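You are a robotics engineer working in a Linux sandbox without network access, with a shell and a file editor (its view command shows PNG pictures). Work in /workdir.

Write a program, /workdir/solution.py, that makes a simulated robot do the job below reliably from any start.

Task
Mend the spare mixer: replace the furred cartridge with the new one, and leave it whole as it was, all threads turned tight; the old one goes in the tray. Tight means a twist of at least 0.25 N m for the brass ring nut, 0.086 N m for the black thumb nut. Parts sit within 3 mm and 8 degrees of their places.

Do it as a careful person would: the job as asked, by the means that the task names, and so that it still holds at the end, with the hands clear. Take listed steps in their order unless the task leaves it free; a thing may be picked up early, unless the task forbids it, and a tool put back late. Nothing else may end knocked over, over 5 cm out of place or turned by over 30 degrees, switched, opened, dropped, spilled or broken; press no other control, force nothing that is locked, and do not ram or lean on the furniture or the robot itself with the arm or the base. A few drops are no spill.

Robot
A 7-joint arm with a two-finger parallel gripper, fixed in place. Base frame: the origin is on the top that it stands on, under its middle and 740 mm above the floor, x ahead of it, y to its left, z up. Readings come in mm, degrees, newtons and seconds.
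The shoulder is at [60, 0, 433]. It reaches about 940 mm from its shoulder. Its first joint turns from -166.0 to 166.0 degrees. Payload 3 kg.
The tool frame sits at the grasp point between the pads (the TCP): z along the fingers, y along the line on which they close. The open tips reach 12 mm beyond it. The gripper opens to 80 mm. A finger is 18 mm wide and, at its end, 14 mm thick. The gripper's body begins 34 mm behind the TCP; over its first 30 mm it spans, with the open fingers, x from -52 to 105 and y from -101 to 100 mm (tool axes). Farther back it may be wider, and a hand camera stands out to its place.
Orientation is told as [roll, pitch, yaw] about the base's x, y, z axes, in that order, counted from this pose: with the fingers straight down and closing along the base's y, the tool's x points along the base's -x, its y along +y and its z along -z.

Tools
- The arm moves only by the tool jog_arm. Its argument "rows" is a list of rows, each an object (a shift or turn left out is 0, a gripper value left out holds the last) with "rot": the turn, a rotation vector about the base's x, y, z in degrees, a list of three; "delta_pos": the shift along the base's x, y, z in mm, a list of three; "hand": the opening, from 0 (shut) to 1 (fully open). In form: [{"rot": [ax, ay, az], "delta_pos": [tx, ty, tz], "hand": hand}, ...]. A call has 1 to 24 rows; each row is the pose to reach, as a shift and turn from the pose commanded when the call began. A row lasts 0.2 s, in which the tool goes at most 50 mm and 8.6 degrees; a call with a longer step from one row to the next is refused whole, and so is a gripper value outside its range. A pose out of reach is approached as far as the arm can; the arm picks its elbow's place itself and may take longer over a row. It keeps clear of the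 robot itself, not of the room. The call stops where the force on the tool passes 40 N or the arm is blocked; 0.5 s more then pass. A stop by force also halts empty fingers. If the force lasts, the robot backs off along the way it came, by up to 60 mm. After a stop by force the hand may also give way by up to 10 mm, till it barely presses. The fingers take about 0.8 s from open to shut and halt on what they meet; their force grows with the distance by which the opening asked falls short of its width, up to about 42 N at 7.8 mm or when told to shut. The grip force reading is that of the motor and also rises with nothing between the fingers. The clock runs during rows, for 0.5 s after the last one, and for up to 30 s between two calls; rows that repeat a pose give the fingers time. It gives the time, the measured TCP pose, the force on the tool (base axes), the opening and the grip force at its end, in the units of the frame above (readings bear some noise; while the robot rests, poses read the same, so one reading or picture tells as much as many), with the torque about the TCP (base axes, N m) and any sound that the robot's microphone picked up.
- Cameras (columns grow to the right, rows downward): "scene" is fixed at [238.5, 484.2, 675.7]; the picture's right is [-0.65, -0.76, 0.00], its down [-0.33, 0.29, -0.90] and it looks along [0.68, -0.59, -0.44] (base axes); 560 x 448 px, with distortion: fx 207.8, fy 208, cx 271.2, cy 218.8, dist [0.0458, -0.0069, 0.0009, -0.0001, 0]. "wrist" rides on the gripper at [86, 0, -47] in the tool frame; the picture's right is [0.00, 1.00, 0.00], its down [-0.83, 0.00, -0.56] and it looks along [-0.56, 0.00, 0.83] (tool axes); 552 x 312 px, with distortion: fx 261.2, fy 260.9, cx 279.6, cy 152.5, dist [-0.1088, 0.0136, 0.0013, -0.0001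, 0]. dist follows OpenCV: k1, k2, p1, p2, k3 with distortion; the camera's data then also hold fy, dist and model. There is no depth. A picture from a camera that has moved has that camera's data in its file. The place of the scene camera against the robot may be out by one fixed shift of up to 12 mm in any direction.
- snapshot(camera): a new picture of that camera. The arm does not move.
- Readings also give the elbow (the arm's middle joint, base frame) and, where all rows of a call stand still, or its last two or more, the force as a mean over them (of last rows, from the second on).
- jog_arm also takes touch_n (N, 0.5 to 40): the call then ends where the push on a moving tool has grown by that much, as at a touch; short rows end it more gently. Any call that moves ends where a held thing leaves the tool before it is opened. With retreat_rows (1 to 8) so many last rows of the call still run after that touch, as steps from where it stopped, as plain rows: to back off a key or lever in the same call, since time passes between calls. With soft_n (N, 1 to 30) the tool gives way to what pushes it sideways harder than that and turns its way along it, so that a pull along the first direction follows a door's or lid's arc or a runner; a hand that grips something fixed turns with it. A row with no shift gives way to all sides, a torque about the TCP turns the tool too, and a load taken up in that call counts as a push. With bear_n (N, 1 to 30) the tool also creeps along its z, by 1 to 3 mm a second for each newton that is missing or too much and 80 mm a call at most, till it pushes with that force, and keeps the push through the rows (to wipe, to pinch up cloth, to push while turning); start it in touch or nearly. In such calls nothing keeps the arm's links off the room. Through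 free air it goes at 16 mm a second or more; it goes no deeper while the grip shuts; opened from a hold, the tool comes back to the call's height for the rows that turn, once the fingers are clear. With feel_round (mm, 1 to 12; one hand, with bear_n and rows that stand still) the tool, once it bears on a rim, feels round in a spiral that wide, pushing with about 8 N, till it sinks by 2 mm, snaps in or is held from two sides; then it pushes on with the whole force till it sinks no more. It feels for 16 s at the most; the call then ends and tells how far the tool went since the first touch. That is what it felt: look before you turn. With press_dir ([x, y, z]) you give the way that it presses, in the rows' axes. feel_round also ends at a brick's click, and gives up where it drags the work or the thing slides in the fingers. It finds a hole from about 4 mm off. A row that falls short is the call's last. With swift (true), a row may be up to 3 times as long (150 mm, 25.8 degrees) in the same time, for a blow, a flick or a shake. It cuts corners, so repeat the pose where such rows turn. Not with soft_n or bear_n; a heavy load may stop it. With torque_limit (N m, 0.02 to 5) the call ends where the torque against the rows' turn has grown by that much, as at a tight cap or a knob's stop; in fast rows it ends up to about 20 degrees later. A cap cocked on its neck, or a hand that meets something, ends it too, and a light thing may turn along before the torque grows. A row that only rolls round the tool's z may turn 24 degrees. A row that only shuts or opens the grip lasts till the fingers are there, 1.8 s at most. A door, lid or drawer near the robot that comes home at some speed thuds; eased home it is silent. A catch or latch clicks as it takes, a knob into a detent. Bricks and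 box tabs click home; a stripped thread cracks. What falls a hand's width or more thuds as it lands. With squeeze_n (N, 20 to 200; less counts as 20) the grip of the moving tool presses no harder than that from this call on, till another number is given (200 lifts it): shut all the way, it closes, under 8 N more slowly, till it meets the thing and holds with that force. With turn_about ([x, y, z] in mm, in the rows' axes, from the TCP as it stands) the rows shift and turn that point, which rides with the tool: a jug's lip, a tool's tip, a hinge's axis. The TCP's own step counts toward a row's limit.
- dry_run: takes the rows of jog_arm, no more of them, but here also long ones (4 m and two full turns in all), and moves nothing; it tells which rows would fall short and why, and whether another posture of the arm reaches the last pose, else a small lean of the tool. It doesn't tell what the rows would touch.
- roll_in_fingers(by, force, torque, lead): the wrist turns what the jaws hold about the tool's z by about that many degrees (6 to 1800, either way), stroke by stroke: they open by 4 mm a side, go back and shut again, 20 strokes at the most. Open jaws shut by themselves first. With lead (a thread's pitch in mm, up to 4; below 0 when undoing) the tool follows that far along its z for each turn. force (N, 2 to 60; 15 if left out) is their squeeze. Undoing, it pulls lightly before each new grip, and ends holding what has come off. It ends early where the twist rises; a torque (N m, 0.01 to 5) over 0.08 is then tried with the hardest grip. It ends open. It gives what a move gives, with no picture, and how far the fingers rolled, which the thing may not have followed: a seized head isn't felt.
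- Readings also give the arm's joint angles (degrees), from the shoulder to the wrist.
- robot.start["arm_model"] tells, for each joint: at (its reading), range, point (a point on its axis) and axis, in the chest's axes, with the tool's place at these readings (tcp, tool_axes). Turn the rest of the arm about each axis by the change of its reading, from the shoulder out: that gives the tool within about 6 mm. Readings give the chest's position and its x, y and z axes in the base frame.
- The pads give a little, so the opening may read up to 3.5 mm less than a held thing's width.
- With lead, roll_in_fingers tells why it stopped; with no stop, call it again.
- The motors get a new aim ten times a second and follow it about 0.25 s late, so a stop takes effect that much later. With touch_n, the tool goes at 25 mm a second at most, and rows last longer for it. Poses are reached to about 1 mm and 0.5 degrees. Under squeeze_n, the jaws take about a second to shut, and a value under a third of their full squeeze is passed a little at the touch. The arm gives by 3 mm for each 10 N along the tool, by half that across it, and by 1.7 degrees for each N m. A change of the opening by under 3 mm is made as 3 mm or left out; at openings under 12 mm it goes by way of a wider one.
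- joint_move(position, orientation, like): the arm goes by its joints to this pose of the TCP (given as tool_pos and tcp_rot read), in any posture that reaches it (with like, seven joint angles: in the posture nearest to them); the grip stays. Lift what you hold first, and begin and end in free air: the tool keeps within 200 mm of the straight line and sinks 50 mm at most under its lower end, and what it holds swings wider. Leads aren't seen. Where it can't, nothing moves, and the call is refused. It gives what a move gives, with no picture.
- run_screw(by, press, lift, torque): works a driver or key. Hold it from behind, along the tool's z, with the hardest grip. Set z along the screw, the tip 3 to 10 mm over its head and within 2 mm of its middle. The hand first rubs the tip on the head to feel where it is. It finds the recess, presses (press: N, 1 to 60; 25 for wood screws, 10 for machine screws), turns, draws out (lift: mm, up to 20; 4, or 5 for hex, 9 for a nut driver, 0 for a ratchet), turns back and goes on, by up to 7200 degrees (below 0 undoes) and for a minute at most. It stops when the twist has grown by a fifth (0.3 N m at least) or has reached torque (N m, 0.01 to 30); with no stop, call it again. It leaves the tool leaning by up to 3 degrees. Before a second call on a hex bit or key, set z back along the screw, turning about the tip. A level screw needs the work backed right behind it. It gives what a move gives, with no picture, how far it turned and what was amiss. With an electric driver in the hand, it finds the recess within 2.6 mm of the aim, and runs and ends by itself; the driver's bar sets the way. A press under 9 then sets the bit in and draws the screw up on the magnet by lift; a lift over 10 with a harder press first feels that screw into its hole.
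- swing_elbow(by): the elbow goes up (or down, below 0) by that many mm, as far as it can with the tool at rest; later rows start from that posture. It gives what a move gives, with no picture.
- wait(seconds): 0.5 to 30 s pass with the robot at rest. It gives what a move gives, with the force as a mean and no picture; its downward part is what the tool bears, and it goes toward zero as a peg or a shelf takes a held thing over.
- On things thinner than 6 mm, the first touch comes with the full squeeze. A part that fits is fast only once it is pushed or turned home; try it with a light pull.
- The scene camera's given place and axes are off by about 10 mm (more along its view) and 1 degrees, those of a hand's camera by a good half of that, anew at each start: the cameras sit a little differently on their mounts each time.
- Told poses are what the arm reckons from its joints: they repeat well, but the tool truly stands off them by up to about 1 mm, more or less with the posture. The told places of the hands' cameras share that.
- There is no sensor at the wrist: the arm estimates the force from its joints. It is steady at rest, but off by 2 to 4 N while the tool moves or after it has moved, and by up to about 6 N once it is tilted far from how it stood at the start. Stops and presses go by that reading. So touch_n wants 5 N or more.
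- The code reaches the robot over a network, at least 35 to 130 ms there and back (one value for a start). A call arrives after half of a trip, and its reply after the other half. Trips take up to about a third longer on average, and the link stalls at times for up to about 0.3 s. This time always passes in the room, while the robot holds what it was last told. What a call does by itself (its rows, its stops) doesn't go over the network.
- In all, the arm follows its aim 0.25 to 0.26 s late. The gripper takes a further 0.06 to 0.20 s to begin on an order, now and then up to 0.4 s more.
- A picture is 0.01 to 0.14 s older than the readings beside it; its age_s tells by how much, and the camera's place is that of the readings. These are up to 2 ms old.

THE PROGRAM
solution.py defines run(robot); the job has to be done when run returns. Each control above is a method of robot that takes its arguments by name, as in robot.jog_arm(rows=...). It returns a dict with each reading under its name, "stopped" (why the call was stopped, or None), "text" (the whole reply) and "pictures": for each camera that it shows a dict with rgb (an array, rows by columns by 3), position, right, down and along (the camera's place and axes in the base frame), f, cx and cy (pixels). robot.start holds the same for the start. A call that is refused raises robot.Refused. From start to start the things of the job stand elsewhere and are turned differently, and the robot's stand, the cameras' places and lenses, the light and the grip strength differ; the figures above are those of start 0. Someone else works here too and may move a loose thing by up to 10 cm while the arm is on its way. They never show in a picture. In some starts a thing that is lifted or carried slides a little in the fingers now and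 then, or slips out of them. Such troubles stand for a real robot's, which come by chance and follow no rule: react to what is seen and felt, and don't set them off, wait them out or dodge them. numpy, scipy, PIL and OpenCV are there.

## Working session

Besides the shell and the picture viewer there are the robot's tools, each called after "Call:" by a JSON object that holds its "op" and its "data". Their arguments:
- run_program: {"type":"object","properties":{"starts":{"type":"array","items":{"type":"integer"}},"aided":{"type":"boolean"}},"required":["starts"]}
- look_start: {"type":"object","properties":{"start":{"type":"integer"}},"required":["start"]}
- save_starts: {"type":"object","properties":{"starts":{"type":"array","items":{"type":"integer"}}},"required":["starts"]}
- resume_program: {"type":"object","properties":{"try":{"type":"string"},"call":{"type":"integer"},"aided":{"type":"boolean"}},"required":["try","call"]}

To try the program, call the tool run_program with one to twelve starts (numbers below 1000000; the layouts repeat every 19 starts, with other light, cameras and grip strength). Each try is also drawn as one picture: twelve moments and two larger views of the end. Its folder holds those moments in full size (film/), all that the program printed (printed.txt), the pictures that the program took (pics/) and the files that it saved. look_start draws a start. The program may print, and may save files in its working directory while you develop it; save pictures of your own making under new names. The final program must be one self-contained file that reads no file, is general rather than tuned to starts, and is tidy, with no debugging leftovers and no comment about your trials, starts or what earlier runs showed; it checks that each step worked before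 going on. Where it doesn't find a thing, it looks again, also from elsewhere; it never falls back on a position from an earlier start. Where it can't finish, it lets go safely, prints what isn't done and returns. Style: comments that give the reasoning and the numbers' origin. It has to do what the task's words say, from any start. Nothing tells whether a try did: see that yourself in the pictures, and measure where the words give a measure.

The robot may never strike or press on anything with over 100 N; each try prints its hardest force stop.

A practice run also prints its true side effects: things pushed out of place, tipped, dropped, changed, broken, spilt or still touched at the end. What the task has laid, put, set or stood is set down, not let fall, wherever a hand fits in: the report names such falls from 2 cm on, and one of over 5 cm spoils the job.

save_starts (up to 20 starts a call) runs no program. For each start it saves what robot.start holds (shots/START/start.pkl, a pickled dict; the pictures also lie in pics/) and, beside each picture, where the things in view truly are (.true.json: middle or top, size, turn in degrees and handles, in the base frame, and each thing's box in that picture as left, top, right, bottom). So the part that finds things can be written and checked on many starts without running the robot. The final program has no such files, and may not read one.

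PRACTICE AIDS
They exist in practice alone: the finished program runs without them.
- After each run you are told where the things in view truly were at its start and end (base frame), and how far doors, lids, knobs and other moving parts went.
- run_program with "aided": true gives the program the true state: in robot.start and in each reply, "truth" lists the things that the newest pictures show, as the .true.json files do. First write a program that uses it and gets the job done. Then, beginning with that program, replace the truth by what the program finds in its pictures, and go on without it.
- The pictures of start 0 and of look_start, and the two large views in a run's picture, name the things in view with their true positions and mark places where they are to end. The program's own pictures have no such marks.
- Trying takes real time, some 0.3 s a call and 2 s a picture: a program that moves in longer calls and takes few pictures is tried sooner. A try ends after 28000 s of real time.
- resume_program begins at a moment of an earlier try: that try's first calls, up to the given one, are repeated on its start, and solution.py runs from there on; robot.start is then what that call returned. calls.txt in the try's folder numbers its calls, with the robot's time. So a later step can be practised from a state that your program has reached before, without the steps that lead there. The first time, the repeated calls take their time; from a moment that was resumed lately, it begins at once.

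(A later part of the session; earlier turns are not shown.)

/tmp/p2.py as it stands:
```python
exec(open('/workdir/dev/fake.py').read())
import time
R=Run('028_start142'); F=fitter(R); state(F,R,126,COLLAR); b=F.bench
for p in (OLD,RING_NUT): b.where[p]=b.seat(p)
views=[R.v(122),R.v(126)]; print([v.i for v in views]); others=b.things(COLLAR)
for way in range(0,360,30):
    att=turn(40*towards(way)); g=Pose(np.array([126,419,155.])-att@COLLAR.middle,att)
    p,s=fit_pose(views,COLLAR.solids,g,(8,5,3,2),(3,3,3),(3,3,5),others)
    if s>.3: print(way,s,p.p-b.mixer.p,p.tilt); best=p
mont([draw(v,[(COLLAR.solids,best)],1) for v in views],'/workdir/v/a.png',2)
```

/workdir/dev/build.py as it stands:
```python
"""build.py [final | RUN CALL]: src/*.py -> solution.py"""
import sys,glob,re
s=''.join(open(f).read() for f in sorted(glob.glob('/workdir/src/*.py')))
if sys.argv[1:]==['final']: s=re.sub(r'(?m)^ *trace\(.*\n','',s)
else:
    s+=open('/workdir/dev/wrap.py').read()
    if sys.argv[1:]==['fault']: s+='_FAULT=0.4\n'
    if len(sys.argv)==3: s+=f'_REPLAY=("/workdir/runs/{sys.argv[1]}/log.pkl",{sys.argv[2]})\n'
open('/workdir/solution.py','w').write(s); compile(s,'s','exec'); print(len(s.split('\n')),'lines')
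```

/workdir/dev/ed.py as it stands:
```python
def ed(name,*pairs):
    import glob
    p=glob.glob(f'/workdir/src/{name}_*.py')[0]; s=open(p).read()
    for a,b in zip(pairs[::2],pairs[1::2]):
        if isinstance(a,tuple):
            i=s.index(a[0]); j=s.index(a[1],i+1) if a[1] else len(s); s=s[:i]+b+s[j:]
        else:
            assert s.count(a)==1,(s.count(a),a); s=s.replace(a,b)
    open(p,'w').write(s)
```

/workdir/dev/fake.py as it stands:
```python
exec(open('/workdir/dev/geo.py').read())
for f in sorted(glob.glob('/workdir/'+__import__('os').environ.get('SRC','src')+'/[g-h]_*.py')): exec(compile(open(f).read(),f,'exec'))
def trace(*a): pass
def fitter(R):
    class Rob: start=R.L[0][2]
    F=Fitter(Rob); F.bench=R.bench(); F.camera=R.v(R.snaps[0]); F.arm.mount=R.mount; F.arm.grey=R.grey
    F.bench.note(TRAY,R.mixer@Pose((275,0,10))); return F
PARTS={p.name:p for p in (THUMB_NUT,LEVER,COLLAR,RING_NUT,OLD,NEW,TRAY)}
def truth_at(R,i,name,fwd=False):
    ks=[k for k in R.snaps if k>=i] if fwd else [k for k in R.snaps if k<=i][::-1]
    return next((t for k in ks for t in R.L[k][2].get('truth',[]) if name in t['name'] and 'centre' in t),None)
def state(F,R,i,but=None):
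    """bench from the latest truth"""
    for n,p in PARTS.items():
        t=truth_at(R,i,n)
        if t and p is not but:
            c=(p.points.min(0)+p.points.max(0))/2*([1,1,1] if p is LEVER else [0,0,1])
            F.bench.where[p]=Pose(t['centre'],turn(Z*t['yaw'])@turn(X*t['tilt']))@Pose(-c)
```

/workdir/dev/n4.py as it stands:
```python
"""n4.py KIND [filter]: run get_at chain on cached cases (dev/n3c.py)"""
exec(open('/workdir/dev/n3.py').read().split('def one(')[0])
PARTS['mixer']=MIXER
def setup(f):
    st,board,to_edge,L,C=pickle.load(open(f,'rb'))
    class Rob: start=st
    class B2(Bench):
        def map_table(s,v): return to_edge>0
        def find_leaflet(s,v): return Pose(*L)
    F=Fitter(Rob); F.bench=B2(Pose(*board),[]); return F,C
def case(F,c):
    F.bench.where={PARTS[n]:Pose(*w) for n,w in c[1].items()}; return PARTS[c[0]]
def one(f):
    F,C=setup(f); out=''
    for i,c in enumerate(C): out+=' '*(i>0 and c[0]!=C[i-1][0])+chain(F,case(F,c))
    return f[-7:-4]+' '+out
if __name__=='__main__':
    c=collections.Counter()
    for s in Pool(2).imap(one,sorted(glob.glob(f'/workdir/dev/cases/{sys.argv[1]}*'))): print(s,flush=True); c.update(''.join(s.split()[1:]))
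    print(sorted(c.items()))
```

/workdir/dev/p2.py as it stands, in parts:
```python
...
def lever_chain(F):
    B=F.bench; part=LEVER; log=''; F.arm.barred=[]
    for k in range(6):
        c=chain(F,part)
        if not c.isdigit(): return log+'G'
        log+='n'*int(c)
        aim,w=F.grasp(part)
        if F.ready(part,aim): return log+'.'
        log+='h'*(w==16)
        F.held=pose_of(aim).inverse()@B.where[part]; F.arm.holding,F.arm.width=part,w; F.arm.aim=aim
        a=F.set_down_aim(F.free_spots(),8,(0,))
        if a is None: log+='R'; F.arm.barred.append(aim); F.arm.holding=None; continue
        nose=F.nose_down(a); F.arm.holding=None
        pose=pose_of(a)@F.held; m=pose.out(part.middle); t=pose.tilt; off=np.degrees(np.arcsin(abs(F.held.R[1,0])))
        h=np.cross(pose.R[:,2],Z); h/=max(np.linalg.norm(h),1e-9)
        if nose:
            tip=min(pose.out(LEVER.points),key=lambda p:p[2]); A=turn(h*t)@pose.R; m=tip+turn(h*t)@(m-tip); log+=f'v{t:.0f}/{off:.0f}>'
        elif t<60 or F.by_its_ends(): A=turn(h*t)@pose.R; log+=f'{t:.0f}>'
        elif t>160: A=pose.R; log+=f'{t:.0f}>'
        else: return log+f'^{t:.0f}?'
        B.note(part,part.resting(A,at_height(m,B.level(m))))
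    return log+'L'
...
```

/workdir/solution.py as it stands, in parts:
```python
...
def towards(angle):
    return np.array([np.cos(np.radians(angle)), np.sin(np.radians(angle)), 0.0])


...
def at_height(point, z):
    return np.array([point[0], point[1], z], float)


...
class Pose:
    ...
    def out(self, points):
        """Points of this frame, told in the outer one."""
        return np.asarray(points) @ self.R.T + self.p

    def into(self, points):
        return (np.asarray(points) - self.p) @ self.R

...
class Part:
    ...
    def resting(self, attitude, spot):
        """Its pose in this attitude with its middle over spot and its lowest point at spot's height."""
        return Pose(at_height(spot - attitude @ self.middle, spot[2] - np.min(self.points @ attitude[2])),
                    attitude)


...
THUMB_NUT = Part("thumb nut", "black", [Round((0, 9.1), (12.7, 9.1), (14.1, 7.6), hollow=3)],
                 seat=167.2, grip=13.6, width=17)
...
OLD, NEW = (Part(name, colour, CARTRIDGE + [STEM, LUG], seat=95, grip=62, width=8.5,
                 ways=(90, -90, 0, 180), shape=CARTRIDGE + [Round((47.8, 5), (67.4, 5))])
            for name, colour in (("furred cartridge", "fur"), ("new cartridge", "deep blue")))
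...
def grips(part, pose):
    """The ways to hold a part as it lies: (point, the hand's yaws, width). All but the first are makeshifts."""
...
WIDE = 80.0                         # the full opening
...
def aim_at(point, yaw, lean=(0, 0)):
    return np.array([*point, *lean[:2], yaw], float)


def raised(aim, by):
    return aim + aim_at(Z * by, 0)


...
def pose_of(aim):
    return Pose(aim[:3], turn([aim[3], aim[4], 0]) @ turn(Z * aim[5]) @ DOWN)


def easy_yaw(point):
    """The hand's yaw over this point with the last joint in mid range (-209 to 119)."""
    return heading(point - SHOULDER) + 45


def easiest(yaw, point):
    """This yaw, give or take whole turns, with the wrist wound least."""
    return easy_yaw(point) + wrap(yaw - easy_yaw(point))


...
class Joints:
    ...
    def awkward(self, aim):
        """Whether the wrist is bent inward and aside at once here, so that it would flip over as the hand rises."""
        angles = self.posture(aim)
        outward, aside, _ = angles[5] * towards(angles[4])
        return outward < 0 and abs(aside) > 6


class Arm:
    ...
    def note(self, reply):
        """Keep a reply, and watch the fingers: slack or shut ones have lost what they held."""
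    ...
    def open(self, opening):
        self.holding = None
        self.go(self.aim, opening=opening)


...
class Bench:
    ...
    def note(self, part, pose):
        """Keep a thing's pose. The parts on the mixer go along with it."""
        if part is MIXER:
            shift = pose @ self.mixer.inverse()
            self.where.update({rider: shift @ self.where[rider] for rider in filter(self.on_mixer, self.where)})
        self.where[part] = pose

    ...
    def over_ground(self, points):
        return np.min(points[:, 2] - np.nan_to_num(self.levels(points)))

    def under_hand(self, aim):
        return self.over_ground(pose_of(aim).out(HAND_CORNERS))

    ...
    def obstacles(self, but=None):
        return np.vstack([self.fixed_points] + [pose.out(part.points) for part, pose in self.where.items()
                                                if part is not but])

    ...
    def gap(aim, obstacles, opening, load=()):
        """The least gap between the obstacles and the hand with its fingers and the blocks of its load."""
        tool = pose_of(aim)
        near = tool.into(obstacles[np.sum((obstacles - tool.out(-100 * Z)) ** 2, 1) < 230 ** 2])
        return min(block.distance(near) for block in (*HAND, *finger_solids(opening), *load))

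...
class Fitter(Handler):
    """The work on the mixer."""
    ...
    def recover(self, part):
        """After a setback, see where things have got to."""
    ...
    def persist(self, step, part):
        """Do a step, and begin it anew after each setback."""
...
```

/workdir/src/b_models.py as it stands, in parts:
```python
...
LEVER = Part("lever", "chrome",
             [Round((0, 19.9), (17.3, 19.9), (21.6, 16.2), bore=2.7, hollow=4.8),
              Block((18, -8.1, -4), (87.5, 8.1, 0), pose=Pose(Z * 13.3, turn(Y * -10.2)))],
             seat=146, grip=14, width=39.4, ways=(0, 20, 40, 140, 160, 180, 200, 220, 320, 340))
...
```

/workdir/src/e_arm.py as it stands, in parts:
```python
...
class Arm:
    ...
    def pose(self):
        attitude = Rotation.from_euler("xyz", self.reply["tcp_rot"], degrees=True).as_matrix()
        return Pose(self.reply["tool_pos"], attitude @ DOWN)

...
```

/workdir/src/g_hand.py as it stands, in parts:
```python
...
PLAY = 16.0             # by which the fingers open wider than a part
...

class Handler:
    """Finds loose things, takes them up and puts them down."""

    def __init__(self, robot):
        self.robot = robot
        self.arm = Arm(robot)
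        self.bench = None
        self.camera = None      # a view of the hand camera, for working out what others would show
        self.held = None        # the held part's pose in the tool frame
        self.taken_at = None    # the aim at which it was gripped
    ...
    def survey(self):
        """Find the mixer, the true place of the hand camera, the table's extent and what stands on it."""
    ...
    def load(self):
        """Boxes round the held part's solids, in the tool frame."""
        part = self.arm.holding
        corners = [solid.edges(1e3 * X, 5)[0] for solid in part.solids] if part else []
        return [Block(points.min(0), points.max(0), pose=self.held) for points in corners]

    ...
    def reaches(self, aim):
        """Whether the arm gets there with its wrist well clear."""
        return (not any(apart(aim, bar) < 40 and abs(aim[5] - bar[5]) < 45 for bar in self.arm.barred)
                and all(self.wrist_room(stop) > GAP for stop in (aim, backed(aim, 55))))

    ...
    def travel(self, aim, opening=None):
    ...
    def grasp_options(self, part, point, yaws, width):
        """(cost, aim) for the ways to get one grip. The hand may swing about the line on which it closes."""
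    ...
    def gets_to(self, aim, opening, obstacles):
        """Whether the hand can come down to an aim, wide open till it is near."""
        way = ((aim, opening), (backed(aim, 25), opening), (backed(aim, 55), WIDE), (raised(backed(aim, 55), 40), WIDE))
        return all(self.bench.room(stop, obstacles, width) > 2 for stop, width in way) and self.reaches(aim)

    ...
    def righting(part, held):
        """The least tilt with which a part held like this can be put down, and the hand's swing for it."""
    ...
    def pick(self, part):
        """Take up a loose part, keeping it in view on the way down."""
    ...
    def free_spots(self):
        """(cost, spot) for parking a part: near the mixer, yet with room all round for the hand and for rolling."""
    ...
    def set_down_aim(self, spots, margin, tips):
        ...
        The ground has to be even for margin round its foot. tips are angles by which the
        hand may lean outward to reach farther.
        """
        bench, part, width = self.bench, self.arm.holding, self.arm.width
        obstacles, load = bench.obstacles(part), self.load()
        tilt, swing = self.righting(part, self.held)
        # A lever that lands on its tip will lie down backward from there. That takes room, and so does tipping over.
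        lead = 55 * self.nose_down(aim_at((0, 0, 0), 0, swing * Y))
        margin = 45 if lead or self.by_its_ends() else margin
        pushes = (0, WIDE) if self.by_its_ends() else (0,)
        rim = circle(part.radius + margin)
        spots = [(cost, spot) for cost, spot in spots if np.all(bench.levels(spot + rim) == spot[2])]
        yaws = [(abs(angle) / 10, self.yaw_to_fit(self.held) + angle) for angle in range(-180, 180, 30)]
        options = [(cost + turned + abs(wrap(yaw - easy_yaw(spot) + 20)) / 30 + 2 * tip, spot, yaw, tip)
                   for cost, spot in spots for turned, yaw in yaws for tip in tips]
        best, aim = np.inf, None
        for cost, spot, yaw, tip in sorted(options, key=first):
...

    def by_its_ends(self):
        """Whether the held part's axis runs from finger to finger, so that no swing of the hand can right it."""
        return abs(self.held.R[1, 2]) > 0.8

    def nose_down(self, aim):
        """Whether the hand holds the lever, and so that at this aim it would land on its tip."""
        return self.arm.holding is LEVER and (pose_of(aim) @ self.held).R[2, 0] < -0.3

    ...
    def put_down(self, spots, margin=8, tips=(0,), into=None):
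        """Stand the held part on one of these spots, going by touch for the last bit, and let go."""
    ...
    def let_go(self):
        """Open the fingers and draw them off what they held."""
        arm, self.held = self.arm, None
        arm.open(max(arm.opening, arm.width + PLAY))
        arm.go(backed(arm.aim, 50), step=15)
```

```bash
cd /workdir && python - <<'EOF'
import sys; sys.path.insert(0,'/workdir/dev')
from ed import ed
ed('g','''        # What can't be stood up at once is laid squarely on its side; else it may rock back over.
        costs = np.where((tilts > 55) & (part is not LEVER), 90 + np.abs(tilts - 90), tilts)
''','''        # The lever can be rolled down over its tip, which is right under the hub at a tilt of 102 degrees.
        limits = np.where((part is LEVER) & (held.R[:, 0] @ ups < -0.3), 110, 55)
        # What can't be stood up at once is laid squarely on its side or back; else it may fall any way.
        rest = 176 if part is LEVER and np.ptp(tilts) > 74 else 90
        costs = np.where(tilts > limits, rest + np.abs(tilts - rest), tilts)
''')
ed('b','''    elif part is LEVER:             # by its handle
''','''    elif part is LEVER and pose.tilt < 90:      # by its handle
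''')
EOF
OMP_NUM_THREADS=1 timeout 570 python dev/p2.py
```

```text
 4 137 12s  v127/40>0>.  v69/40>.  v92/20>.  v78/40>.
 5 138 9s  176>v75/0>.  v99/0>.  v81/40>.  v69/20>.
 1 1008 12s  176>v106/0>.  v82/20>.  v111/40>.  v102/40>.
 0 171 17s  v75/0>.  nv91/20>.  169>v101/0>.  v109/0>.
 6 177 9s  ^123?  v87/40>.  v82/20>.  v102/40>.
 7 178 7s  v107/20>.  v97/0>.  v70/20>.  v102/0>.
 8 179 10s  176>v81/20>.  v81/40>.  v74/40>.  v81/40>.
 9 180 21s  n176>v91/20>.  v111/40>.  176>v106/20>.  v92/40>.
10 181 23s  v96/40>.  176>v101/20>.  G  v85/20>0>.
11 182 40s  v80/20>.  n^122?  nv91/20>.  nnn177>v87/20>.
12 183 6s  v105/0>.  v88/20>.  v83/40>.  v77/20>.
13 184 8s  v82/20>.  v81/40>.  ^123?  v82/20>.
14 185 11s  nv82/40>.  176>v92/20>.  177>v96/0>.  v79/0>.
15 186 9s  v94/0>.  v110/20>.  nv111/40>.  v81/40>.
16 187 34s  176>v102/40>.  v87/20>.  n^123?  nnn176>v103/20>.
17 188 16s  v101/20>0>.  n176>v105/40>.  n176>v97/20>.  v84/40>.
18 1025 19s  176>v93/40>.  v91/20>.  v92/40>.  nnnv106/20>.
 2 1028 22s  n^123?  n176>v91/20>.  n^123?  v96/40>.
 3 1029 10s  v89/40>.  v96/0>.  v100/20>.  v82/40>.
```

```bash
cd /workdir && python - <<'EOF'
import sys; sys.path.insert(0,'/workdir/dev')
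from ed import ed
ed('g','''        rest = 176 if part is LEVER and np.ptp(tilts) > 74 else 90
''','''        rest = 176 if part is LEVER and not by_its_ends(held) else 90
''','''    def by_its_ends(self):
        """Whether the held part's axis runs from finger to finger, so that no swing of the hand can right it."""
        return abs(self.held.R[1, 2]) > 0.8

''','','''class Handler:
''','''def by_its_ends(held):
    """Whether a held part's axis runs from finger to finger, so that no swing of the hand can right it."""
    return abs(held.R[1, 2]) > 0.8


class Handler:
''')
s=open('src/g_hand.py').read().replace('self.by_its_ends()','by_its_ends(self.held)'); open('src/g_hand.py','w').write(s)
EOF
sed -i 's/F.by_its_ends()/by_its_ends(F.held)/' dev/p2.py; OMP_NUM_THREADS=1 timeout 570 python dev/p2.py 177 182 184 187 1028 137
cat > dev/flip.py <<'EOF'


def _run(robot):
    F = Fitter(robot); F.survey(); B = F.bench; arm = F.arm
    rng = np.random.default_rng(int(robot.start['pictures']['wrist']['rgb'].sum()))
    F.persist(F.locate, NEW); F.persist(F.remove, THUMB_NUT); F.persist(F.remove, LEVER)
    down = F.put_down; loc = F.locate
    def put(*a, **k):
        t, s = F.righting(LEVER, F.held); trace('PUT', t, s, 'off', np.degrees(np.arcsin(abs(F.held.R[1, 0]))), 'ends', by_its_ends(F.held), 'nose', F.nose_down(aim_at((0, 0, 0), 0, s * Y)))
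        down(*a, **k)
    def locate(part):
        p = loc(part); trace('LOC', p.tilt, B.board.into(p.p), p.R[2, 0]); return p
    F.put_down, F.locate = put, locate
    for k in range(3):
        try:
            pose = B.where[LEVER]; (point, yaws, width) = next(grips(LEVER, pose)); obs = B.obstacles(LEVER)
            opts = [a for _, a in F.grasp_options(LEVER, point, pose.yaw + np.array([0, 180, 20, 200, -20, 160]), width)]
            def gain(a): return pose_of(a).R[:, 2] @ pose.R[:, 0]
            aim = next(a for a in sorted(opts, key=gain, reverse=True) if F.gets_to(a, width + PLAY, obs) and not arm.joints.awkward(a))
            g = F.get_at; F.get_at = lambda p: (aim, width)
            try: F.pick(LEVER)
            finally: F.get_at = g
            sw = min(range(-100, 101, 2), key=lambda s: abs((pose_of(aim_at((0, 0, 0), 0, s * Y)) @ F.held).tilt - 122))
            for _ in range(3000):
                p = B.board.out(rng.uniform([-160, -90, 0], [200, 160, 0])); yaw = easiest(rng.uniform(0, 360), p)
                a = aim_at(at_height(p, 100), yaw, sw * towards(yaw + 90))
                a = raised(a, 6 - min(B.under_hand(a), B.over_ground((pose_of(a) @ F.held).out(LEVER.points))))
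                if abs(yaw - easy_yaw(p)) < 130 and B.gap(a, obs, WIDE, F.load()) > 20 and F.reaches(a) and not arm.joints.awkward(a): break
            else: trace('NO SPOT'); F.put_down(F.free_spots()); F.locate(LEVER); continue
            F.travel(a); trace('FLIP', sw, (arm.pose @ F.held).tilt); B.note(LEVER, LEVER.resting(np.eye(3), at_height(a, 10)))
            arm.open(WIDE); F.let_go(); F.locate(LEVER)
        except Setback as e:
            trace('FLIPFAIL', e); F.recover(LEVER)
        F.persist(F.stand_ready, LEVER); trace('READY'); print('ready', k)
EOF
python dev/build.py && cat dev/flip.py >> solution.py
```

```text
 4 137 13s  177>v99/20>.  v69/40>.  v92/20>.  v78/40>.
 6 177 9s  176>v77/20>.  v87/40>.  v82/20>.  v102/40>.
11 182 36s  v80/20>.  n177>v100/20>.  nv91/20>.  nnn177>v87/20>.
13 184 9s  v82/20>.  v81/40>.  176>v105/40>.  v82/20>.
16 187 37s  176>v102/40>.  v87/20>.  n176>v107/20>.  nnn176>v103/20>.
 2 1028 29s  n176>v96/40>.  n176>v91/20>.  n176>v88/20>.  v96/40>.
2115 lines
```

Call:
{"op": "run_program", "data": {"starts": [1040,1041,1042,1043,1044,1045,1047,1049,1051,1053,1055,1056], "aided": true}}

```text
start 1040: the program ran to its end; ended at 815 s after 301 calls; force stops 0; side effects: none; picture: runs/059_start1040/film.png
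truly, at the start (base frame, mm): new cartridge middle [681.0, 216.0, 50.0], turned 105.0 degrees; chrome tap lever middle [526.0, 186.0, 161.0], turned 45.0 degrees; chrome collar middle [502.0, 163.0, 127.0], turned 45.0 degrees; black thumb nut middle [502.0, 163.0, 174.0], turned 45.0 degrees; tray top [696.0, 357.0, 14.0], turned 45.0 degrees; tap leaflet middle [238.0, 439.0, 133.0], turned 59.0 degrees
truly, at the end (base frame, mm): new cartridge middle [681.0, 216.0, 50.0], turned 105.0 degrees; chrome tap lever middle [463.0, 366.0, 15.0], turned -144.0 degrees; chrome collar middle [502.0, 163.0, 127.0], turned 45.0 degrees; black thumb nut middle [439.0, 11.0, 17.0], turned 7.0 degrees; furred cartridge middle [503.0, 164.0, 135.0], turned 45.0 degrees; tray top [696.0, 357.0, 14.0], turned 45.0 degrees; spare mixer middle [524.0, 185.0, 67.0], turned 45.0 degrees; tap parts board middle [523.0, 184.0, 5.0], turned 45.0 degrees; tray middle [696.0, 357.0, 24.0], turned 45.0 degrees; tap leaflet middle [238.0, 439.0, 133.0], turned 59.0 degrees
Setback: the lever has slipped out of the fingers.
ready 0
ready 1
Setback: the hand was stopped on its way.
Setback: the lever has slipped out of the fingers.
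ready 2
301 815s END cpu 309.07

start 1041: the program ran to its end; ended at 620 s after 246 calls; force stops 0; side effects: none; picture: runs/059_start1041/film.png
truly, at the start (base frame, mm): new cartridge middle [678.0, 136.0, 50.0], turned -9.0 degrees; chrome tap lever middle [526.0, 116.0, 161.0], turned 45.0 degrees; chrome collar middle [502.0, 92.0, 127.0], turned 45.0 degrees; black thumb nut middle [502.0, 92.0, 174.0], turned 45.0 degrees; tray top [697.0, 286.0, 14.0], turned 45.0 degrees; spare mixer middle [524.0, 114.0, 67.0], turned 45.0 degrees; tap parts board middle [523.0, 113.0, 5.0], turned 45.0 degrees; tray middle [697.0, 286.0, 24.0], turned 45.0 degrees; tap leaflet middle [288.0, 371.0, 133.0], turned 21.0 degrees
truly, at the end (base frame, mm): new cartridge middle [678.0, 136.0, 50.0], turned -9.0 degrees; chrome tap lever middle [384.0, -55.0, 25.0], turned -110.0 degrees; black thumb nut middle [432.0, -64.0, 17.0], turned 33.0 degrees; spare mixer middle [524.0, 114.0, 67.0], turned 45.0 degrees; tap parts board middle [523.0, 113.0, 5.0], turned 45.0 degrees
ready 0
ready 1
ready 2
246 620s END cpu 218.02

start 1042: the program ran to its end; ended at 1367 s after 518 calls; force stops 0; side effects: none; picture: runs/059_start1042/film.png
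truly, at the start (base frame, mm): new cartridge middle [233.0, 566.0, 50.0], turned 84.0 degrees; chrome tap lever middle [240.0, 403.0, 161.0], turned 90.0 degrees; chrome collar middle [240.0, 370.0, 127.0], turned 90.0 degrees; black thumb nut middle [240.0, 370.0, 174.0], turned 90.0 degrees; tray top [240.0, 645.0, 14.0], turned 90.0 degrees; spare mixer middle [240.0, 401.0, 67.0], turned 90.0 degrees; tap parts board middle [240.0, 400.0, 5.0], turned 90.0 degrees
truly, at the end (base frame, mm): new cartridge middle [233.0, 566.0, 50.0], turned 84.0 degrees; chrome tap lever middle [61.0, 406.0, 10.0], turned 121.0 degrees; chrome collar middle [240.0, 370.0, 127.0], turned 90.0 degrees; black thumb nut middle [311.0, 274.0, 17.0], turned 69.0 degrees; furred cartridge middle [240.0, 371.0, 135.0], turned 90.0 degrees; tray top [240.0, 645.0, 14.0], turned 90.0 degrees; tap leaflet middle [-95.0, 455.0, 133.0], turned 72.0 degrees; spare mixer middle [240.0, 401.0, 67.0], turned 90.0 degrees; tap parts board middle [240.0, 400.0, 5.0], turned 90.0 degrees; tray middle [240.0, 645.0, 24.0], turned 90.0 degrees
ready 0
Setback: the lever has slipped out of the fingers.
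      ~~~~^^^^^^^^^^^^^^^^^^^
  File "solution.py", line 2148, in _run
    F.persist(F.stand_ready, LEVER); trace('READY'); print('ready', k)
    ~~~~~~~~~^^^^^^^^^^^^^^^^^^^^^^
  File "solution.py", line 2031, in persist
    return step(part)
  File "solution.py", line 1869, in stand_ready
    raise Trouble(f"the {part.name} won't stand upright")
<run_path>.Trouble: the lever won't stand upright

518 1367s END cpu 554.72

start 1043: the program ran to its end; ended at 712 s after 304 calls; force stops 2, the hardest at 48 N; side effects: none; picture: runs/059_start1043/film.png
truly, at the start (base frame, mm): new cartridge middle [359.0, 694.0, 40.0], turned 148.0 degrees; chrome tap lever middle [240.0, 503.0, 161.0], turned 90.0 degrees; chrome collar middle [240.0, 470.0, 127.0], turned 90.0 degrees; black thumb nut middle [240.0, 470.0, 174.0], turned 90.0 degrees; tray top [240.0, 745.0, 14.0], turned 90.0 degrees; spare mixer middle [240.0, 501.0, 67.0], turned 90.0 degrees; tap parts board middle [240.0, 500.0, 5.0], turned 90.0 degrees
truly, at the end (base frame, mm): new cartridge middle [359.0, 694.0, 40.0], turned 148.0 degrees; chrome tap lever middle [182.0, 647.0, 25.0], turned 169.0 degrees; chrome collar middle [241.0, 471.0, 127.0], turned 90.0 degrees; black thumb nut middle [300.0, 310.0, 17.0], turned 64.0 degrees; furred cartridge middle [241.0, 472.0, 135.0], turned 90.0 degrees; tray top [240.0, 746.0, 14.0], turned 90.0 degrees; tray middle [240.0, 746.0, 24.0], turned 90.0 degrees; spare mixer middle [241.0, 502.0, 67.0], turned 90.0 degrees; tap parts board middle [240.0, 500.0, 5.0], turned 90.0 degrees; tap leaflet middle [-44.0, 538.0, 133.0], turned 98.0 degrees
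Setback: the fingers met something over the lever.
ready 0
ready 1
ready 2
304 712s END cpu 228.88

start 1044: the program ran to its end; ended at 656 s after 259 calls; force stops 0; side effects: none; picture: runs/059_start1044/film.png
truly, at the start (base frame, mm): new cartridge middle [413.0, 645.0, 40.0], turned 180.0 degrees; chrome tap lever middle [290.0, 503.0, 161.0], turned 90.0 degrees; chrome collar middle [290.0, 470.0, 127.0], turned 90.0 degrees; black thumb nut middle [290.0, 470.0, 174.0], turned 90.0 degrees; tray top [290.0, 745.0, 14.0], turned 90.0 degrees; spare mixer middle [290.0, 501.0, 67.0], turned 90.0 degrees; tap parts board middle [290.0, 500.0, 5.0], turned 90.0 degrees
truly, at the end (base frame, mm): new cartridge middle [413.0, 645.0, 40.0], turned 180.0 degrees; chrome tap lever middle [116.0, 512.0, 15.0], turned -105.0 degrees; chrome collar middle [290.0, 470.0, 127.0], turned 90.0 degrees; black thumb nut middle [354.0, 307.0, 17.0], turned 63.0 degrees; furred cartridge middle [290.0, 471.0, 135.0], turned 90.0 degrees; tray top [290.0, 745.0, 14.0], turned 90.0 degrees; spare mixer middle [290.0, 501.0, 67.0], turned 90.0 degrees; tap parts board middle [290.0, 500.0, 5.0], turned 90.0 degrees; tap leaflet middle [-105.0, 528.0, 133.0], turned 109.0 degrees; tray middle [290.0, 745.0, 24.0], turned 90.0 degrees
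ready 0
ready 1
ready 2
259 655s END cpu 247.52

start 1045: the program ran to its end; ended at 534 s after 216 calls; force stops 0; side effects: none; picture: runs/059_start1045/film.png
truly, at the start (base frame, mm): new cartridge middle [655.0, 203.0, 40.0], turned 30.0 degrees; chrome tap lever middle [490.0, 222.0, 161.0], turned 45.0 degrees; chrome collar middle [467.0, 198.0, 127.0], turned 45.0 degrees; black thumb nut middle [467.0, 198.0, 174.0], turned 45.0 degrees; tray top [661.0, 392.0, 14.0], turned 45.0 degrees
truly, at the end (base frame, mm): new cartridge middle [655.0, 203.0, 40.0], turned 30.0 degrees; chrome tap lever middle [339.0, 73.0, 25.0], turned 166.0 degrees; brass ring nut middle [467.0, 198.0, 125.0], turned 45.0 degrees; chrome collar middle [467.0, 198.0, 127.0], turned 45.0 degrees; black thumb nut middle [534.0, 371.0, 17.0], turned 18.0 degrees; furred cartridge middle [468.0, 199.0, 135.0], turned 45.0 degrees; tray top [661.0, 393.0, 14.0], turned 45.0 degrees; spare mixer middle [489.0, 220.0, 67.0], turned 45.0 degrees; tap parts board middle [488.0, 219.0, 5.0], turned 45.0 degrees; tap leaflet middle [181.0, 379.0, 133.0], turned 27.0 degrees; tray middle [661.0, 393.0, 24.0], turned 45.0 degrees
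ready 0
ready 1
ready 2
216 534s END cpu 171.54

start 1047: the program ran to its end; ended at 1090 s after 372 calls; force stops 0; side effects: none; picture: runs/059_start1047/film.png
truly, at the start (base frame, mm): new cartridge middle [361.0, 598.0, 40.0], turned 49.0 degrees; chrome tap lever middle [240.0, 503.0, 161.0], turned 90.0 degrees; chrome collar middle [240.0, 470.0, 127.0], turned 90.0 degrees; black thumb nut middle [240.0, 470.0, 174.0], turned 90.0 degrees; tray top [240.0, 745.0, 14.0], turned 90.0 degrees; spare mixer middle [240.0, 501.0, 67.0], turned 90.0 degrees; tap parts board middle [240.0, 500.0, 5.0], turned 90.0 degrees
truly, at the end (base frame, mm): new cartridge middle [361.0, 598.0, 40.0], turned 49.0 degrees; chrome tap lever middle [70.0, 533.0, 15.0], turned -100.0 degrees; chrome collar middle [240.0, 470.0, 127.0], turned 90.0 degrees; black thumb nut middle [301.0, 311.0, 17.0], turned 63.0 degrees; furred cartridge middle [240.0, 471.0, 135.0], turned 90.0 degrees; tray top [240.0, 745.0, 14.0], turned 90.0 degrees; spare mixer middle [240.0, 501.0, 67.0], turned 90.0 degrees; tap parts board middle [240.0, 500.0, 5.0], turned 90.0 degrees; tray middle [240.0, 745.0, 24.0], turned 90.0 degrees; tap leaflet middle [-146.0, 555.0, 133.0], turned 103.0 degrees
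Setback: the lever has slipped out of the fingers.
Setback: the fingers met something over the lever.
Setback: the fingers met something over the lever.
ready 0
ready 1
ready 2
372 1090s END cpu 472.91

start 1049: the program ran to its end; ended at 634 s after 255 calls; force stops 0; side effects: none; picture: runs/059_start1049/film.png
truly, at the start (base frame, mm): new cartridge middle [397.0, 558.0, 19.0], turned -89.0 degrees; chrome tap lever middle [240.0, 403.0, 161.0], turned 90.0 degrees; chrome collar middle [240.0, 370.0, 127.0], turned 90.0 degrees; black thumb nut middle [240.0, 370.0, 174.0], turned 90.0 degrees
truly, at the end (base frame, mm): new cartridge middle [397.0, 558.0, 19.0], turned -89.0 degrees; chrome tap lever middle [55.0, 441.0, 15.0], turned -97.0 degrees; chrome collar middle [240.0, 370.0, 127.0], turned 90.0 degrees; black thumb nut middle [180.0, 541.0, 17.0], turned 67.0 degrees; furred cartridge middle [240.0, 371.0, 135.0], turned 90.0 degrees; tray top [240.0, 645.0, 14.0], turned 90.0 degrees; spare mixer middle [240.0, 401.0, 67.0], turned 90.0 degrees; tap parts board middle [240.0, 400.0, 5.0], turned 90.0 degrees; tray middle [240.0, 645.0, 24.0], turned 90.0 degrees; tap leaflet middle [-163.0, 448.0, 133.0], turned 95.0 degrees
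ready 0
ready 1
Setback: the lever isn't where it was.
ready 2
255 634s END cpu 206.30

start 1051: the program ran to its end; ended at 745 s after 243 calls; force stops 0; side effects: none; picture: runs/059_start1051/film.png
truly, at the start (base frame, mm): new cartridge middle [345.0, 637.0, 50.0], turned 27.0 degrees; chrome tap lever middle [340.0, 503.0, 161.0], turned 90.0 degrees; chrome collar middle [340.0, 470.0, 127.0], turned 90.0 degrees; black thumb nut middle [340.0, 470.0, 174.0], turned 90.0 degrees; tray top [340.0, 745.0, 14.0], turned 90.0 degrees; tap leaflet middle [65.0, 443.0, 133.0], turned 94.0 degrees; spare mixer middle [340.0, 501.0, 67.0], turned 90.0 degrees
truly, at the end (base frame, mm): new cartridge middle [346.0, 637.0, 50.0], turned 27.0 degrees; chrome tap lever middle [334.0, 324.0, 25.0], turned 93.0 degrees; chrome collar middle [340.0, 470.0, 127.0], turned 90.0 degrees; black thumb nut middle [388.0, 321.0, 17.0], turned 65.0 degrees; furred cartridge middle [340.0, 471.0, 135.0], turned 90.0 degrees; tray top [340.0, 745.0, 14.0], turned 90.0 degrees; spare mixer middle [340.0, 501.0, 67.0], turned 90.0 degrees; tap parts board middle [340.0, 500.0, 5.0], turned 90.0 degrees; tap leaflet middle [64.0, 443.0, 133.0], turned 94.0 degrees
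ready 0
ready 1
ready 2
243 745s END cpu 344.65

start 1053: the program ran to its end; ended at 828 s after 271 calls; force stops 1, the hardest at 40 N; side effects: none; picture: runs/059_start1053/film.png
truly, at the start (base frame, mm): new cartridge middle [471.0, 541.0, 40.0], turned 86.0 degrees; chrome tap lever middle [340.0, 453.0, 161.0], turned 90.0 degrees; chrome collar middle [340.0, 420.0, 127.0], turned 90.0 degrees; black thumb nut middle [340.0, 420.0, 174.0], turned 90.0 degrees; tray top [340.0, 695.0, 14.0], turned 90.0 degrees; spare mixer middle [340.0, 451.0, 67.0], turned 90.0 degrees; tap parts board middle [340.0, 450.0, 5.0], turned 90.0 degrees
truly, at the end (base frame, mm): chrome tap lever middle [351.0, 304.0, 25.0], turned 109.0 degrees; black thumb nut middle [400.0, 259.0, 17.0], turned 78.0 degrees; spare mixer middle [340.0, 451.0, 67.0], turned 90.0 degrees; tap parts board middle [340.0, 450.0, 5.0], turned 90.0 degrees; tray middle [340.0, 695.0, 24.0], turned 90.0 degrees
Setback: the lever isn't where it was.
ready 0
ready 1
ready 2
271 828s END cpu 391.04

start 1055: the program ran to its end; ended at 880 s after 302 calls; force stops 0; side effects: none; picture: runs/059_start1055/film.png
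truly, at the start (base frame, mm): new cartridge middle [722.0, 277.0, 40.0], turned 62.0 degrees; chrome tap lever middle [490.0, 222.0, 161.0], turned 45.0 degrees; chrome collar middle [467.0, 198.0, 127.0], turned 45.0 degrees; black thumb nut middle [467.0, 198.0, 174.0], turned 45.0 degrees; tray top [661.0, 393.0, 14.0], turned 45.0 degrees
truly, at the end (base frame, mm): new cartridge middle [722.0, 277.0, 40.0], turned 62.0 degrees; chrome tap lever middle [379.0, 100.0, 25.0], turned 113.0 degrees; chrome collar middle [466.0, 198.0, 127.0], turned 45.0 degrees; black thumb nut middle [564.0, 382.0, 17.0], turned 20.0 degrees; furred cartridge middle [467.0, 199.0, 135.0], turned 45.0 degrees; tray top [661.0, 393.0, 14.0], turned 45.0 degrees; spare mixer middle [488.0, 220.0, 67.0], turned 45.0 degrees; tap parts board middle [488.0, 219.0, 5.0], turned 45.0 degrees; tap leaflet middle [258.0, 314.0, 133.0], turned 54.0 degrees
Setback: the lever isn't where it was.
ready 0
Setback: the lever has slipped out of the fingers.
ready 1
ready 2
302 880s END cpu 362.14

start 1056: the program ran to its end; ended at 722 s after 285 calls; force stops 0; side effects: none; picture: runs/059_start1056/film.png
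truly, at the start (base frame, mm): new cartridge middle [510.0, 317.0, 50.0], turned 62.0 degrees; chrome tap lever middle [349.0, 292.0, 161.0], turned 45.0 degrees; chrome collar middle [325.0, 269.0, 127.0], turned 45.0 degrees; black thumb nut middle [325.0, 269.0, 174.0], turned 45.0 degrees; tray top [520.0, 463.0, 14.0], turned 45.0 degrees; spare mixer middle [347.0, 291.0, 67.0], turned 45.0 degrees; tap parts board middle [346.0, 290.0, 5.0], turned 45.0 degrees
truly, at the end (base frame, mm): new cartridge middle [510.0, 317.0, 50.0], turned 62.0 degrees; chrome tap lever middle [403.0, 442.0, 25.0], turned 124.0 degrees; chrome collar middle [325.0, 269.0, 127.0], turned 45.0 degrees; black thumb nut middle [424.0, 474.0, 17.0], turned -30.0 degrees; tray top [520.0, 463.0, 14.0], turned 45.0 degrees; tray middle [520.0, 463.0, 24.0], turned 45.0 degrees; spare mixer middle [347.0, 291.0, 67.0], turned 45.0 degrees; tap parts board middle [346.0, 290.0, 5.0], turned 45.0 degrees; tap leaflet middle [60.0, 449.0, 133.0], turned 44.0 degrees
ready 0
ready 1
ready 2
285 722s END cpu 249.14
```

```bash
cd /workdir && cp old/final_057.py solution.py; cat > dev/p3.py <<'EOF'
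import sys,glob
for f in sorted(glob.glob(f'runs/{sys.argv[1]}*/trace.txt')):
    o=f.split('/')[1][9:]+':'
    for l in open(f):
        w=l.split()
        if len(w)<3: continue
        if w[2]=='FLIP': o+=f'\n   @{w[0]}'
        if w[2]=='LOC': o+=f' [{float(w[3]):.0f}]'
        if w[2]=='PUT': o+=f' {w[0]}:{"v" if w[10]=="True" else "E" if w[8]=="True" else ""}{float(w[3]):.0f}s{w[4]}/{float(w[6]):.0f}'
        if w[2] in('SETBACK','FLIPFAIL'): o+=f' {w[0]}:!'+'_'.join(w[5:8])
        if w[2]=='!!' and 'force' in l.split('|')[0]: o+=f' {w[0]}:FORCE'
    print(o)
EOF
python dev/p3.py 059; grep -h '!!' runs/059_start10{43,53}/trace.txt | cut -c1-260
```

```text
1040: 81:!has_slipped_out
   @103 [158] 120:v85s-60/8 [0]
   @156 [1] 177:1s0/20 [0]
   @210 [22] 236:!was_stopped_on [22] 257:13s-6/0 258:!has_slipped_out [175] 281:v85s-52/40 [0]
1041: 97:!has_slipped_out [0]
   @124 [174] 144:v81s-60/0 [0]
   @182 [175] 206:176s22/40 [174] 228:v105s72/20 [2]
1042:
   @106 [174] 129:v73s-56/0 [0]
   @161 [90] 182:E90s0/0 183:!has_slipped_out [175] 217:v101s72/40 [174] 245:v103s72/40 [176] 271:v102s72/40 [174] 297:v103s72/39 [175] 323:v103s72/40 [174] 351:v103s72/40 [175] 375:v103s72/40 [175] 402:v103s72/39 [175] 427:v103s72/40 [175] 455:v102s72/40 [174] 479:v104s72/40 [174] 503:v103s72/40 [175]
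1043: 103:!has_slipped_out [0] 124:!met_something_over [0] 146:0s12/20 [0]
   @179 [149] 201:v101s-62/4 [0] 230:0s42/20 [0]
   @264 [169] 285:v83s-60/0 [0]
1044:
   @110 [175] 130:v91s72/40 [0]
   @166 [168] 187:v85s-60/0 [0]
   @219 [173] 237:v73s-56/0 [0]
1045:
   @101 [175] 122:v72s-56/0 [0] 150:!has_slipped_out [0]
   @178 [172] 199:v75s-58/0 [0]
1047:
   @109 [156] 128:v108s72/61 [175] 159:v92s72/20 160:!has_slipped_out [149] 178:!met_something_over [151] 215:!met_something_over [150] [175] 246:v100s72/39 [0]
   @278 [167] 302:v85s-60/0 [0]
   @336 [162] 355:v78s-60/0 [0]
1049:
   @96 [174] 119:v73s-56/0 [0]
   @151 [174] 169:v73s-56/0 [0]
   @202 [9] 213:!isn't_where_it [174] 238:v73s-56/0 [0]
1051:
   @102 [0]
   @127 [158] 149:v90s-64/1 [0]
   @184 [23] [18] 229:15s16/37 [0]
1053:
   @103 [73] 119:!isn't_where_it [144] [171] 178:v74s-56/0 [0]
   @211 [179] 230:v88s72/20 [0]
   @263 [0]
1055:
   @100 [106] [5] 125:!isn't_where_it [174] 145:v80s-48/40 [0]
   @182 [172] 200:v86s-52/40 202:!has_slipped_out [173] 223:v103s72/20 [0]
   @261 [167] 283:v86s-58/20 [0]
1056:
   @105 [0] 123:0s6/40 [0]
   @156 [90] 177:E90s0/0 [174] 207:v88s72/40 [0]
   @244 [174] 266:v73s-56/0 [0]
103 187s !! jog_arm ft_torque: [-0.21, 0.08, 0.0] | stopped in row 8: the held thing left the tool; the commanded pose is now the measured one
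180 379s !! jog_arm ft_torque: [-0.12, 0.01, 0.1] | heard: thud
209 465s !! jog_arm ft_torque: [0.08, -0.13, 0.05] | stopped in row 20: the force on the tool passed its limit at 48 N (the readings are from after the stop); the commanded pose is now the measured one
210 468s !! jog_arm ft_torque: [-0.42, 0.18, 0.13] | stopped in row 10: the force on the tool passed its limit at 42 N (the readings are from after the stop); the commanded pose is now the measured one
265 606s !! jog_arm ft_torque: [0.06, 0.15, 0.07] | heard: thud
238 737s !! jog_arm ft_torque: [-0.02, -0.14, -0.09] | stopped in row 8: the force on the tool passed its limit at 40 N (the readings are from after the stop); the commanded pose is now the measured one
```

```bash
cd /workdir && cat dev/c.py; python dev/c.py 059_start1043 198 214; echo; python dev/c.py 059_start1053 234 241; echo; python dev/c.py 059_start1044 134 141;  python dev/c.py 059_start1044 192 197
```

```text
"""c.py RUN a b: calls in detail"""
import sys,pickle,numpy as np
L=pickle.load(open(f'/workdir/runs/{sys.argv[1]}/log.pkl','rb'))
for i in range(int(sys.argv[2]),min(len(L),int(sys.argv[3])+1)):
    n,k,r=L[i]
    if isinstance(r,str): print(i,n,r); continue
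    if n=='snapshot': print(i,'snap',[(t['name'][-9:],t['centre'],t['yaw'],t['tilt']) for t in r.get('truth',[]) if 'centre' in t and any(w in t['name'] for w in sys.argv[4:])]); continue
    last=k['rows'][-1] if 'rows' in k else {}
    print(i,n[:4],len(k.get('rows',[])),np.round(last.get('delta_pos',[]),1).tolist(),'h%.0f'%(80*last['hand']) if 'hand' in last else '','|',r['time_s'],r['tool_pos'],r['tcp_rot'],'F',r['contact_force'],'o',r['opening'],r['grip_force'],r.get('heard',''),str(r['stopped'] or '')[11:48])
198 jog_ 1 [-7.3, -1.9, -6.7] h55 | 434.3 [377.9, 532.6, 41.6] [0.0, 47.9, 15.2] F [-2.1, 0.9, 0.0] o 55.0 0.1  
199 jog_ 8 [-21.5, -5.9, -20.1]  | 436.4 [356.6, 526.4, 21.9] [0.0, 47.9, 15.1] F [-2.0, 1.1, -1.0] o 55.0 0.0  
200 jog_ 2 [0.0, 0.0, 0.0] h0 | 437.8 [356.8, 526.8, 21.3] [0.1, 47.9, 15.2] F [-2.2, 0.4, -0.8] o 40.0 29.4  
201 jog_ 5 [28.7, 7.9, 26.8]  | 439.4 [385.3, 534.1, 48.4] [0.1, 47.9, 15.2] F [-1.8, 0.0, -1.7] o 40.0 29.3  
202 jog_ 24 [-106.4, 116.3, 69.6]  | 445.5 [278.9, 650.8, 117.8] [-0.1, 0.0, 119.6] F [-1.0, 0.9, -1.8] o 40.0 28.9  
203 jog_ 18 [-118.2, -6.9, -0.0]  | 449.6 [160.8, 644.4, 117.8] [0.0, -62.2, 175.9] F [0.4, -0.2, -1.8] o 40.0 28.6  
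204 jog_ 4 [0.0, 0.0, 140.0]  | 451.0 [161.1, 643.5, 257.3] [0.2, -62.0, 175.7] F [-0.8, 0.7, -1.8] o 40.0 29.0  
205 join 0 []  | 453.3 [160.5, 644.1, 257.8] [-0.4, -62.0, 176.2] F [-1.0, 0.8, -0.6] o 40.0 29.4  
206 jog_ 3 [0.0, 0.0, -115.7]  | 454.6 [160.5, 643.8, 141.2] [-0.4, -61.9, 176.2] F [0.5, -0.2, -1.7] o 40.0 29.2  
207 snap []
208 jog_ 24 [0.0, 0.0, -47.0]  | 460.6 [160.4, 643.9, 96.4] [0.1, -62.0, 175.8] F [-1.3, 0.5, 1.6] o 40.0 29.2  
209 jog_ 21 [77.7, -5.8, -60.4]  | 465.0 [228.7, 638.3, 63.5] [2.2, 1.1, 174.9] F [-2.3, -1.6, -2.8] o 39.6 28.9  row 20: the force on the tool passed 
210 jog_ 21 [0.0, 0.0, -41.0]  | 467.5 [229.6, 638.5, 62.4] [3.1, 1.0, 174.5] F [1.1, 0.3, 0.9] o 39.6 29.0  row 10: the force on the tool passed 
211 jog_ 1 [0.0, 0.0, 0.0] h56 | 468.4 [229.5, 638.4, 62.3] [3.1, 1.0, 174.6] F [0.6, 1.5, -1.8] o 55.6 0.0  
212 jog_ 4 [-0.6, 2.8, 49.9]  | 469.8 [228.2, 641.3, 111.8] [3.1, 1.0, 174.6] F [-0.5, 1.5, -1.1] o 55.6 0.2  
213 jog_ 1 [0.0, 0.0, 0.0] h80 | 470.8 [228.7, 641.2, 111.7] [3.0, 1.0, 174.6] F [0.2, 1.8, -1.2] o 79.7 0.1  
214 jog_ 5 [10.3, -5.3, 22.7] h80 | 472.4 [239.2, 636.0, 134.9] [-0.2, 0.1, 165.1] F [-0.8, 2.7, -0.5] o 79.7 0.1  

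234 jog_ 1 [0.0, 0.0, 4.2]  | 723.5 [183.1, 345.5, 129.0] [-0.5, 72.1, 97.9] F [-0.4, -1.0, 0.8] o 39.8 38.8  
235 snap []
236 jog_ 24 [0.0, 0.0, -47.0]  | 730.4 [183.7, 345.5, 83.9] [-0.3, 72.1, 98.1] F [-4.4, -2.1, 1.6] o 39.8 39.1  row 24: the force on the tool changed
237 jog_ 20 [-9.7, 66.4, -64.7]  | 735.0 [172.9, 412.3, 20.6] [-0.2, 0.3, 98.3] F [-3.5, 0.5, 3.2] o 39.3 36.7  
238 jog_ 8 [0.0, 0.0, -15.2]  | 737.2 [173.2, 412.5, 12.6] [0.0, 0.2, 98.3] F [-0.8, 0.3, 3.0] o 39.3 37.0  row 8: the force on the tool passed i
239 jog_ 1 [0.0, 0.0, 0.0] h56 | 738.2 [173.2, 412.5, 12.6] [0.0, 0.2, 98.3] F [-1.1, 1.3, 1.8] o 56.4 0.1  
240 jog_ 4 [-0.0, 0.2, 50.0]  | 739.6 [173.3, 412.6, 61.9] [-0.1, 0.2, 98.4] F [-1.0, 0.6, 0.1] o 56.4 0.1  
241 jog_ 1 [0.0, 0.0, 0.0] h80 | 740.9 [173.4, 413.0, 62.6] [-0.1, 0.2, 98.3] F [-1.0, 0.2, 0.0] o 80.0 0.1  

134 jog_ 1 [0.0, 0.0, 4.7]  | 296.4 [139.1, 470.4, 116.4] [0.0, 72.2, 108.9] F [-3.1, -1.5, -1.3] o 39.6 39.9  
135 snap []
136 jog_ 24 [0.0, 0.0, -47.0]  | 303.2 [139.1, 471.0, 75.5] [0.2, 72.2, 109.7] F [-1.6, -2.7, 2.5] o 39.6 39.9  row 24: the force on the tool changed
137 jog_ 3 [-0.1, -0.2, -5.9]  | 304.3 [139.0, 470.9, 75.3] [0.4, 72.1, 109.7] F [-0.8, -1.5, 1.3] o 39.6 39.8  row 3: the force on the tool changed 
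138 jog_ 18 [-14.6, 49.7, -45.9]  | 308.5 [123.9, 521.1, 31.2] [0.6, 0.3, 109.1] F [-2.4, 0.1, 6.7] o 39.2 39.7  
139 jog_ 8 [0.0, 0.0, -14.9]  | 310.7 [123.8, 521.8, 16.7] [0.5, 0.2, 109.1] F [-1.1, 0.8, 5.2] o 39.2 40.3  
140 jog_ 1 [0.0, 0.0, 0.0] h56 | 312.3 [123.7, 521.8, 16.6] [0.5, 0.2, 109.1] F [-0.7, 0.3, 1.1] o 55.1 0.0  
141 jog_ 4 [0.0, 0.0, 50.0]  | 313.7 [124.4, 520.4, 64.2] [0.2, -0.4, 109.1] F [0.4, -0.6, 0.7] o 55.1 0.0  
192 jog_ 1 [0.0, 0.0, 13.8]  | 465.2 [127.7, 497.9, 129.1] [0.0, -59.9, -89.6] F [-4.3, -2.7, -3.2] o 40.0 40.3  
193 snap []
194 jog_ 24 [0.0, 0.0, -47.0]  | 471.4 [127.7, 498.5, 84.4] [-0.1, -60.0, -89.6] F [-1.8, -0.9, 0.1] o 40.0 40.0  row 24: the force on the tool changed
195 jog_ 20 [-2.7, 58.1, -58.3]  | 476.0 [124.4, 556.3, 28.1] [0.0, -0.8, -89.7] F [-0.8, -1.4, 4.3] o 38.2 33.0  
196 jog_ 7 [0.0, 0.0, -12.7]  | 478.0 [125.0, 555.8, 14.2] [-0.1, -0.3, -89.6] F [0.6, -2.9, 2.5] o 37.8 38.6  
197 jog_ 1 [0.0, 0.0, 0.0] h56 | 479.0 [124.5, 555.9, 12.7] [0.2, 0.0, -89.6] F [0.6, -2.0, 0.5] o 55.8 0.1  
```

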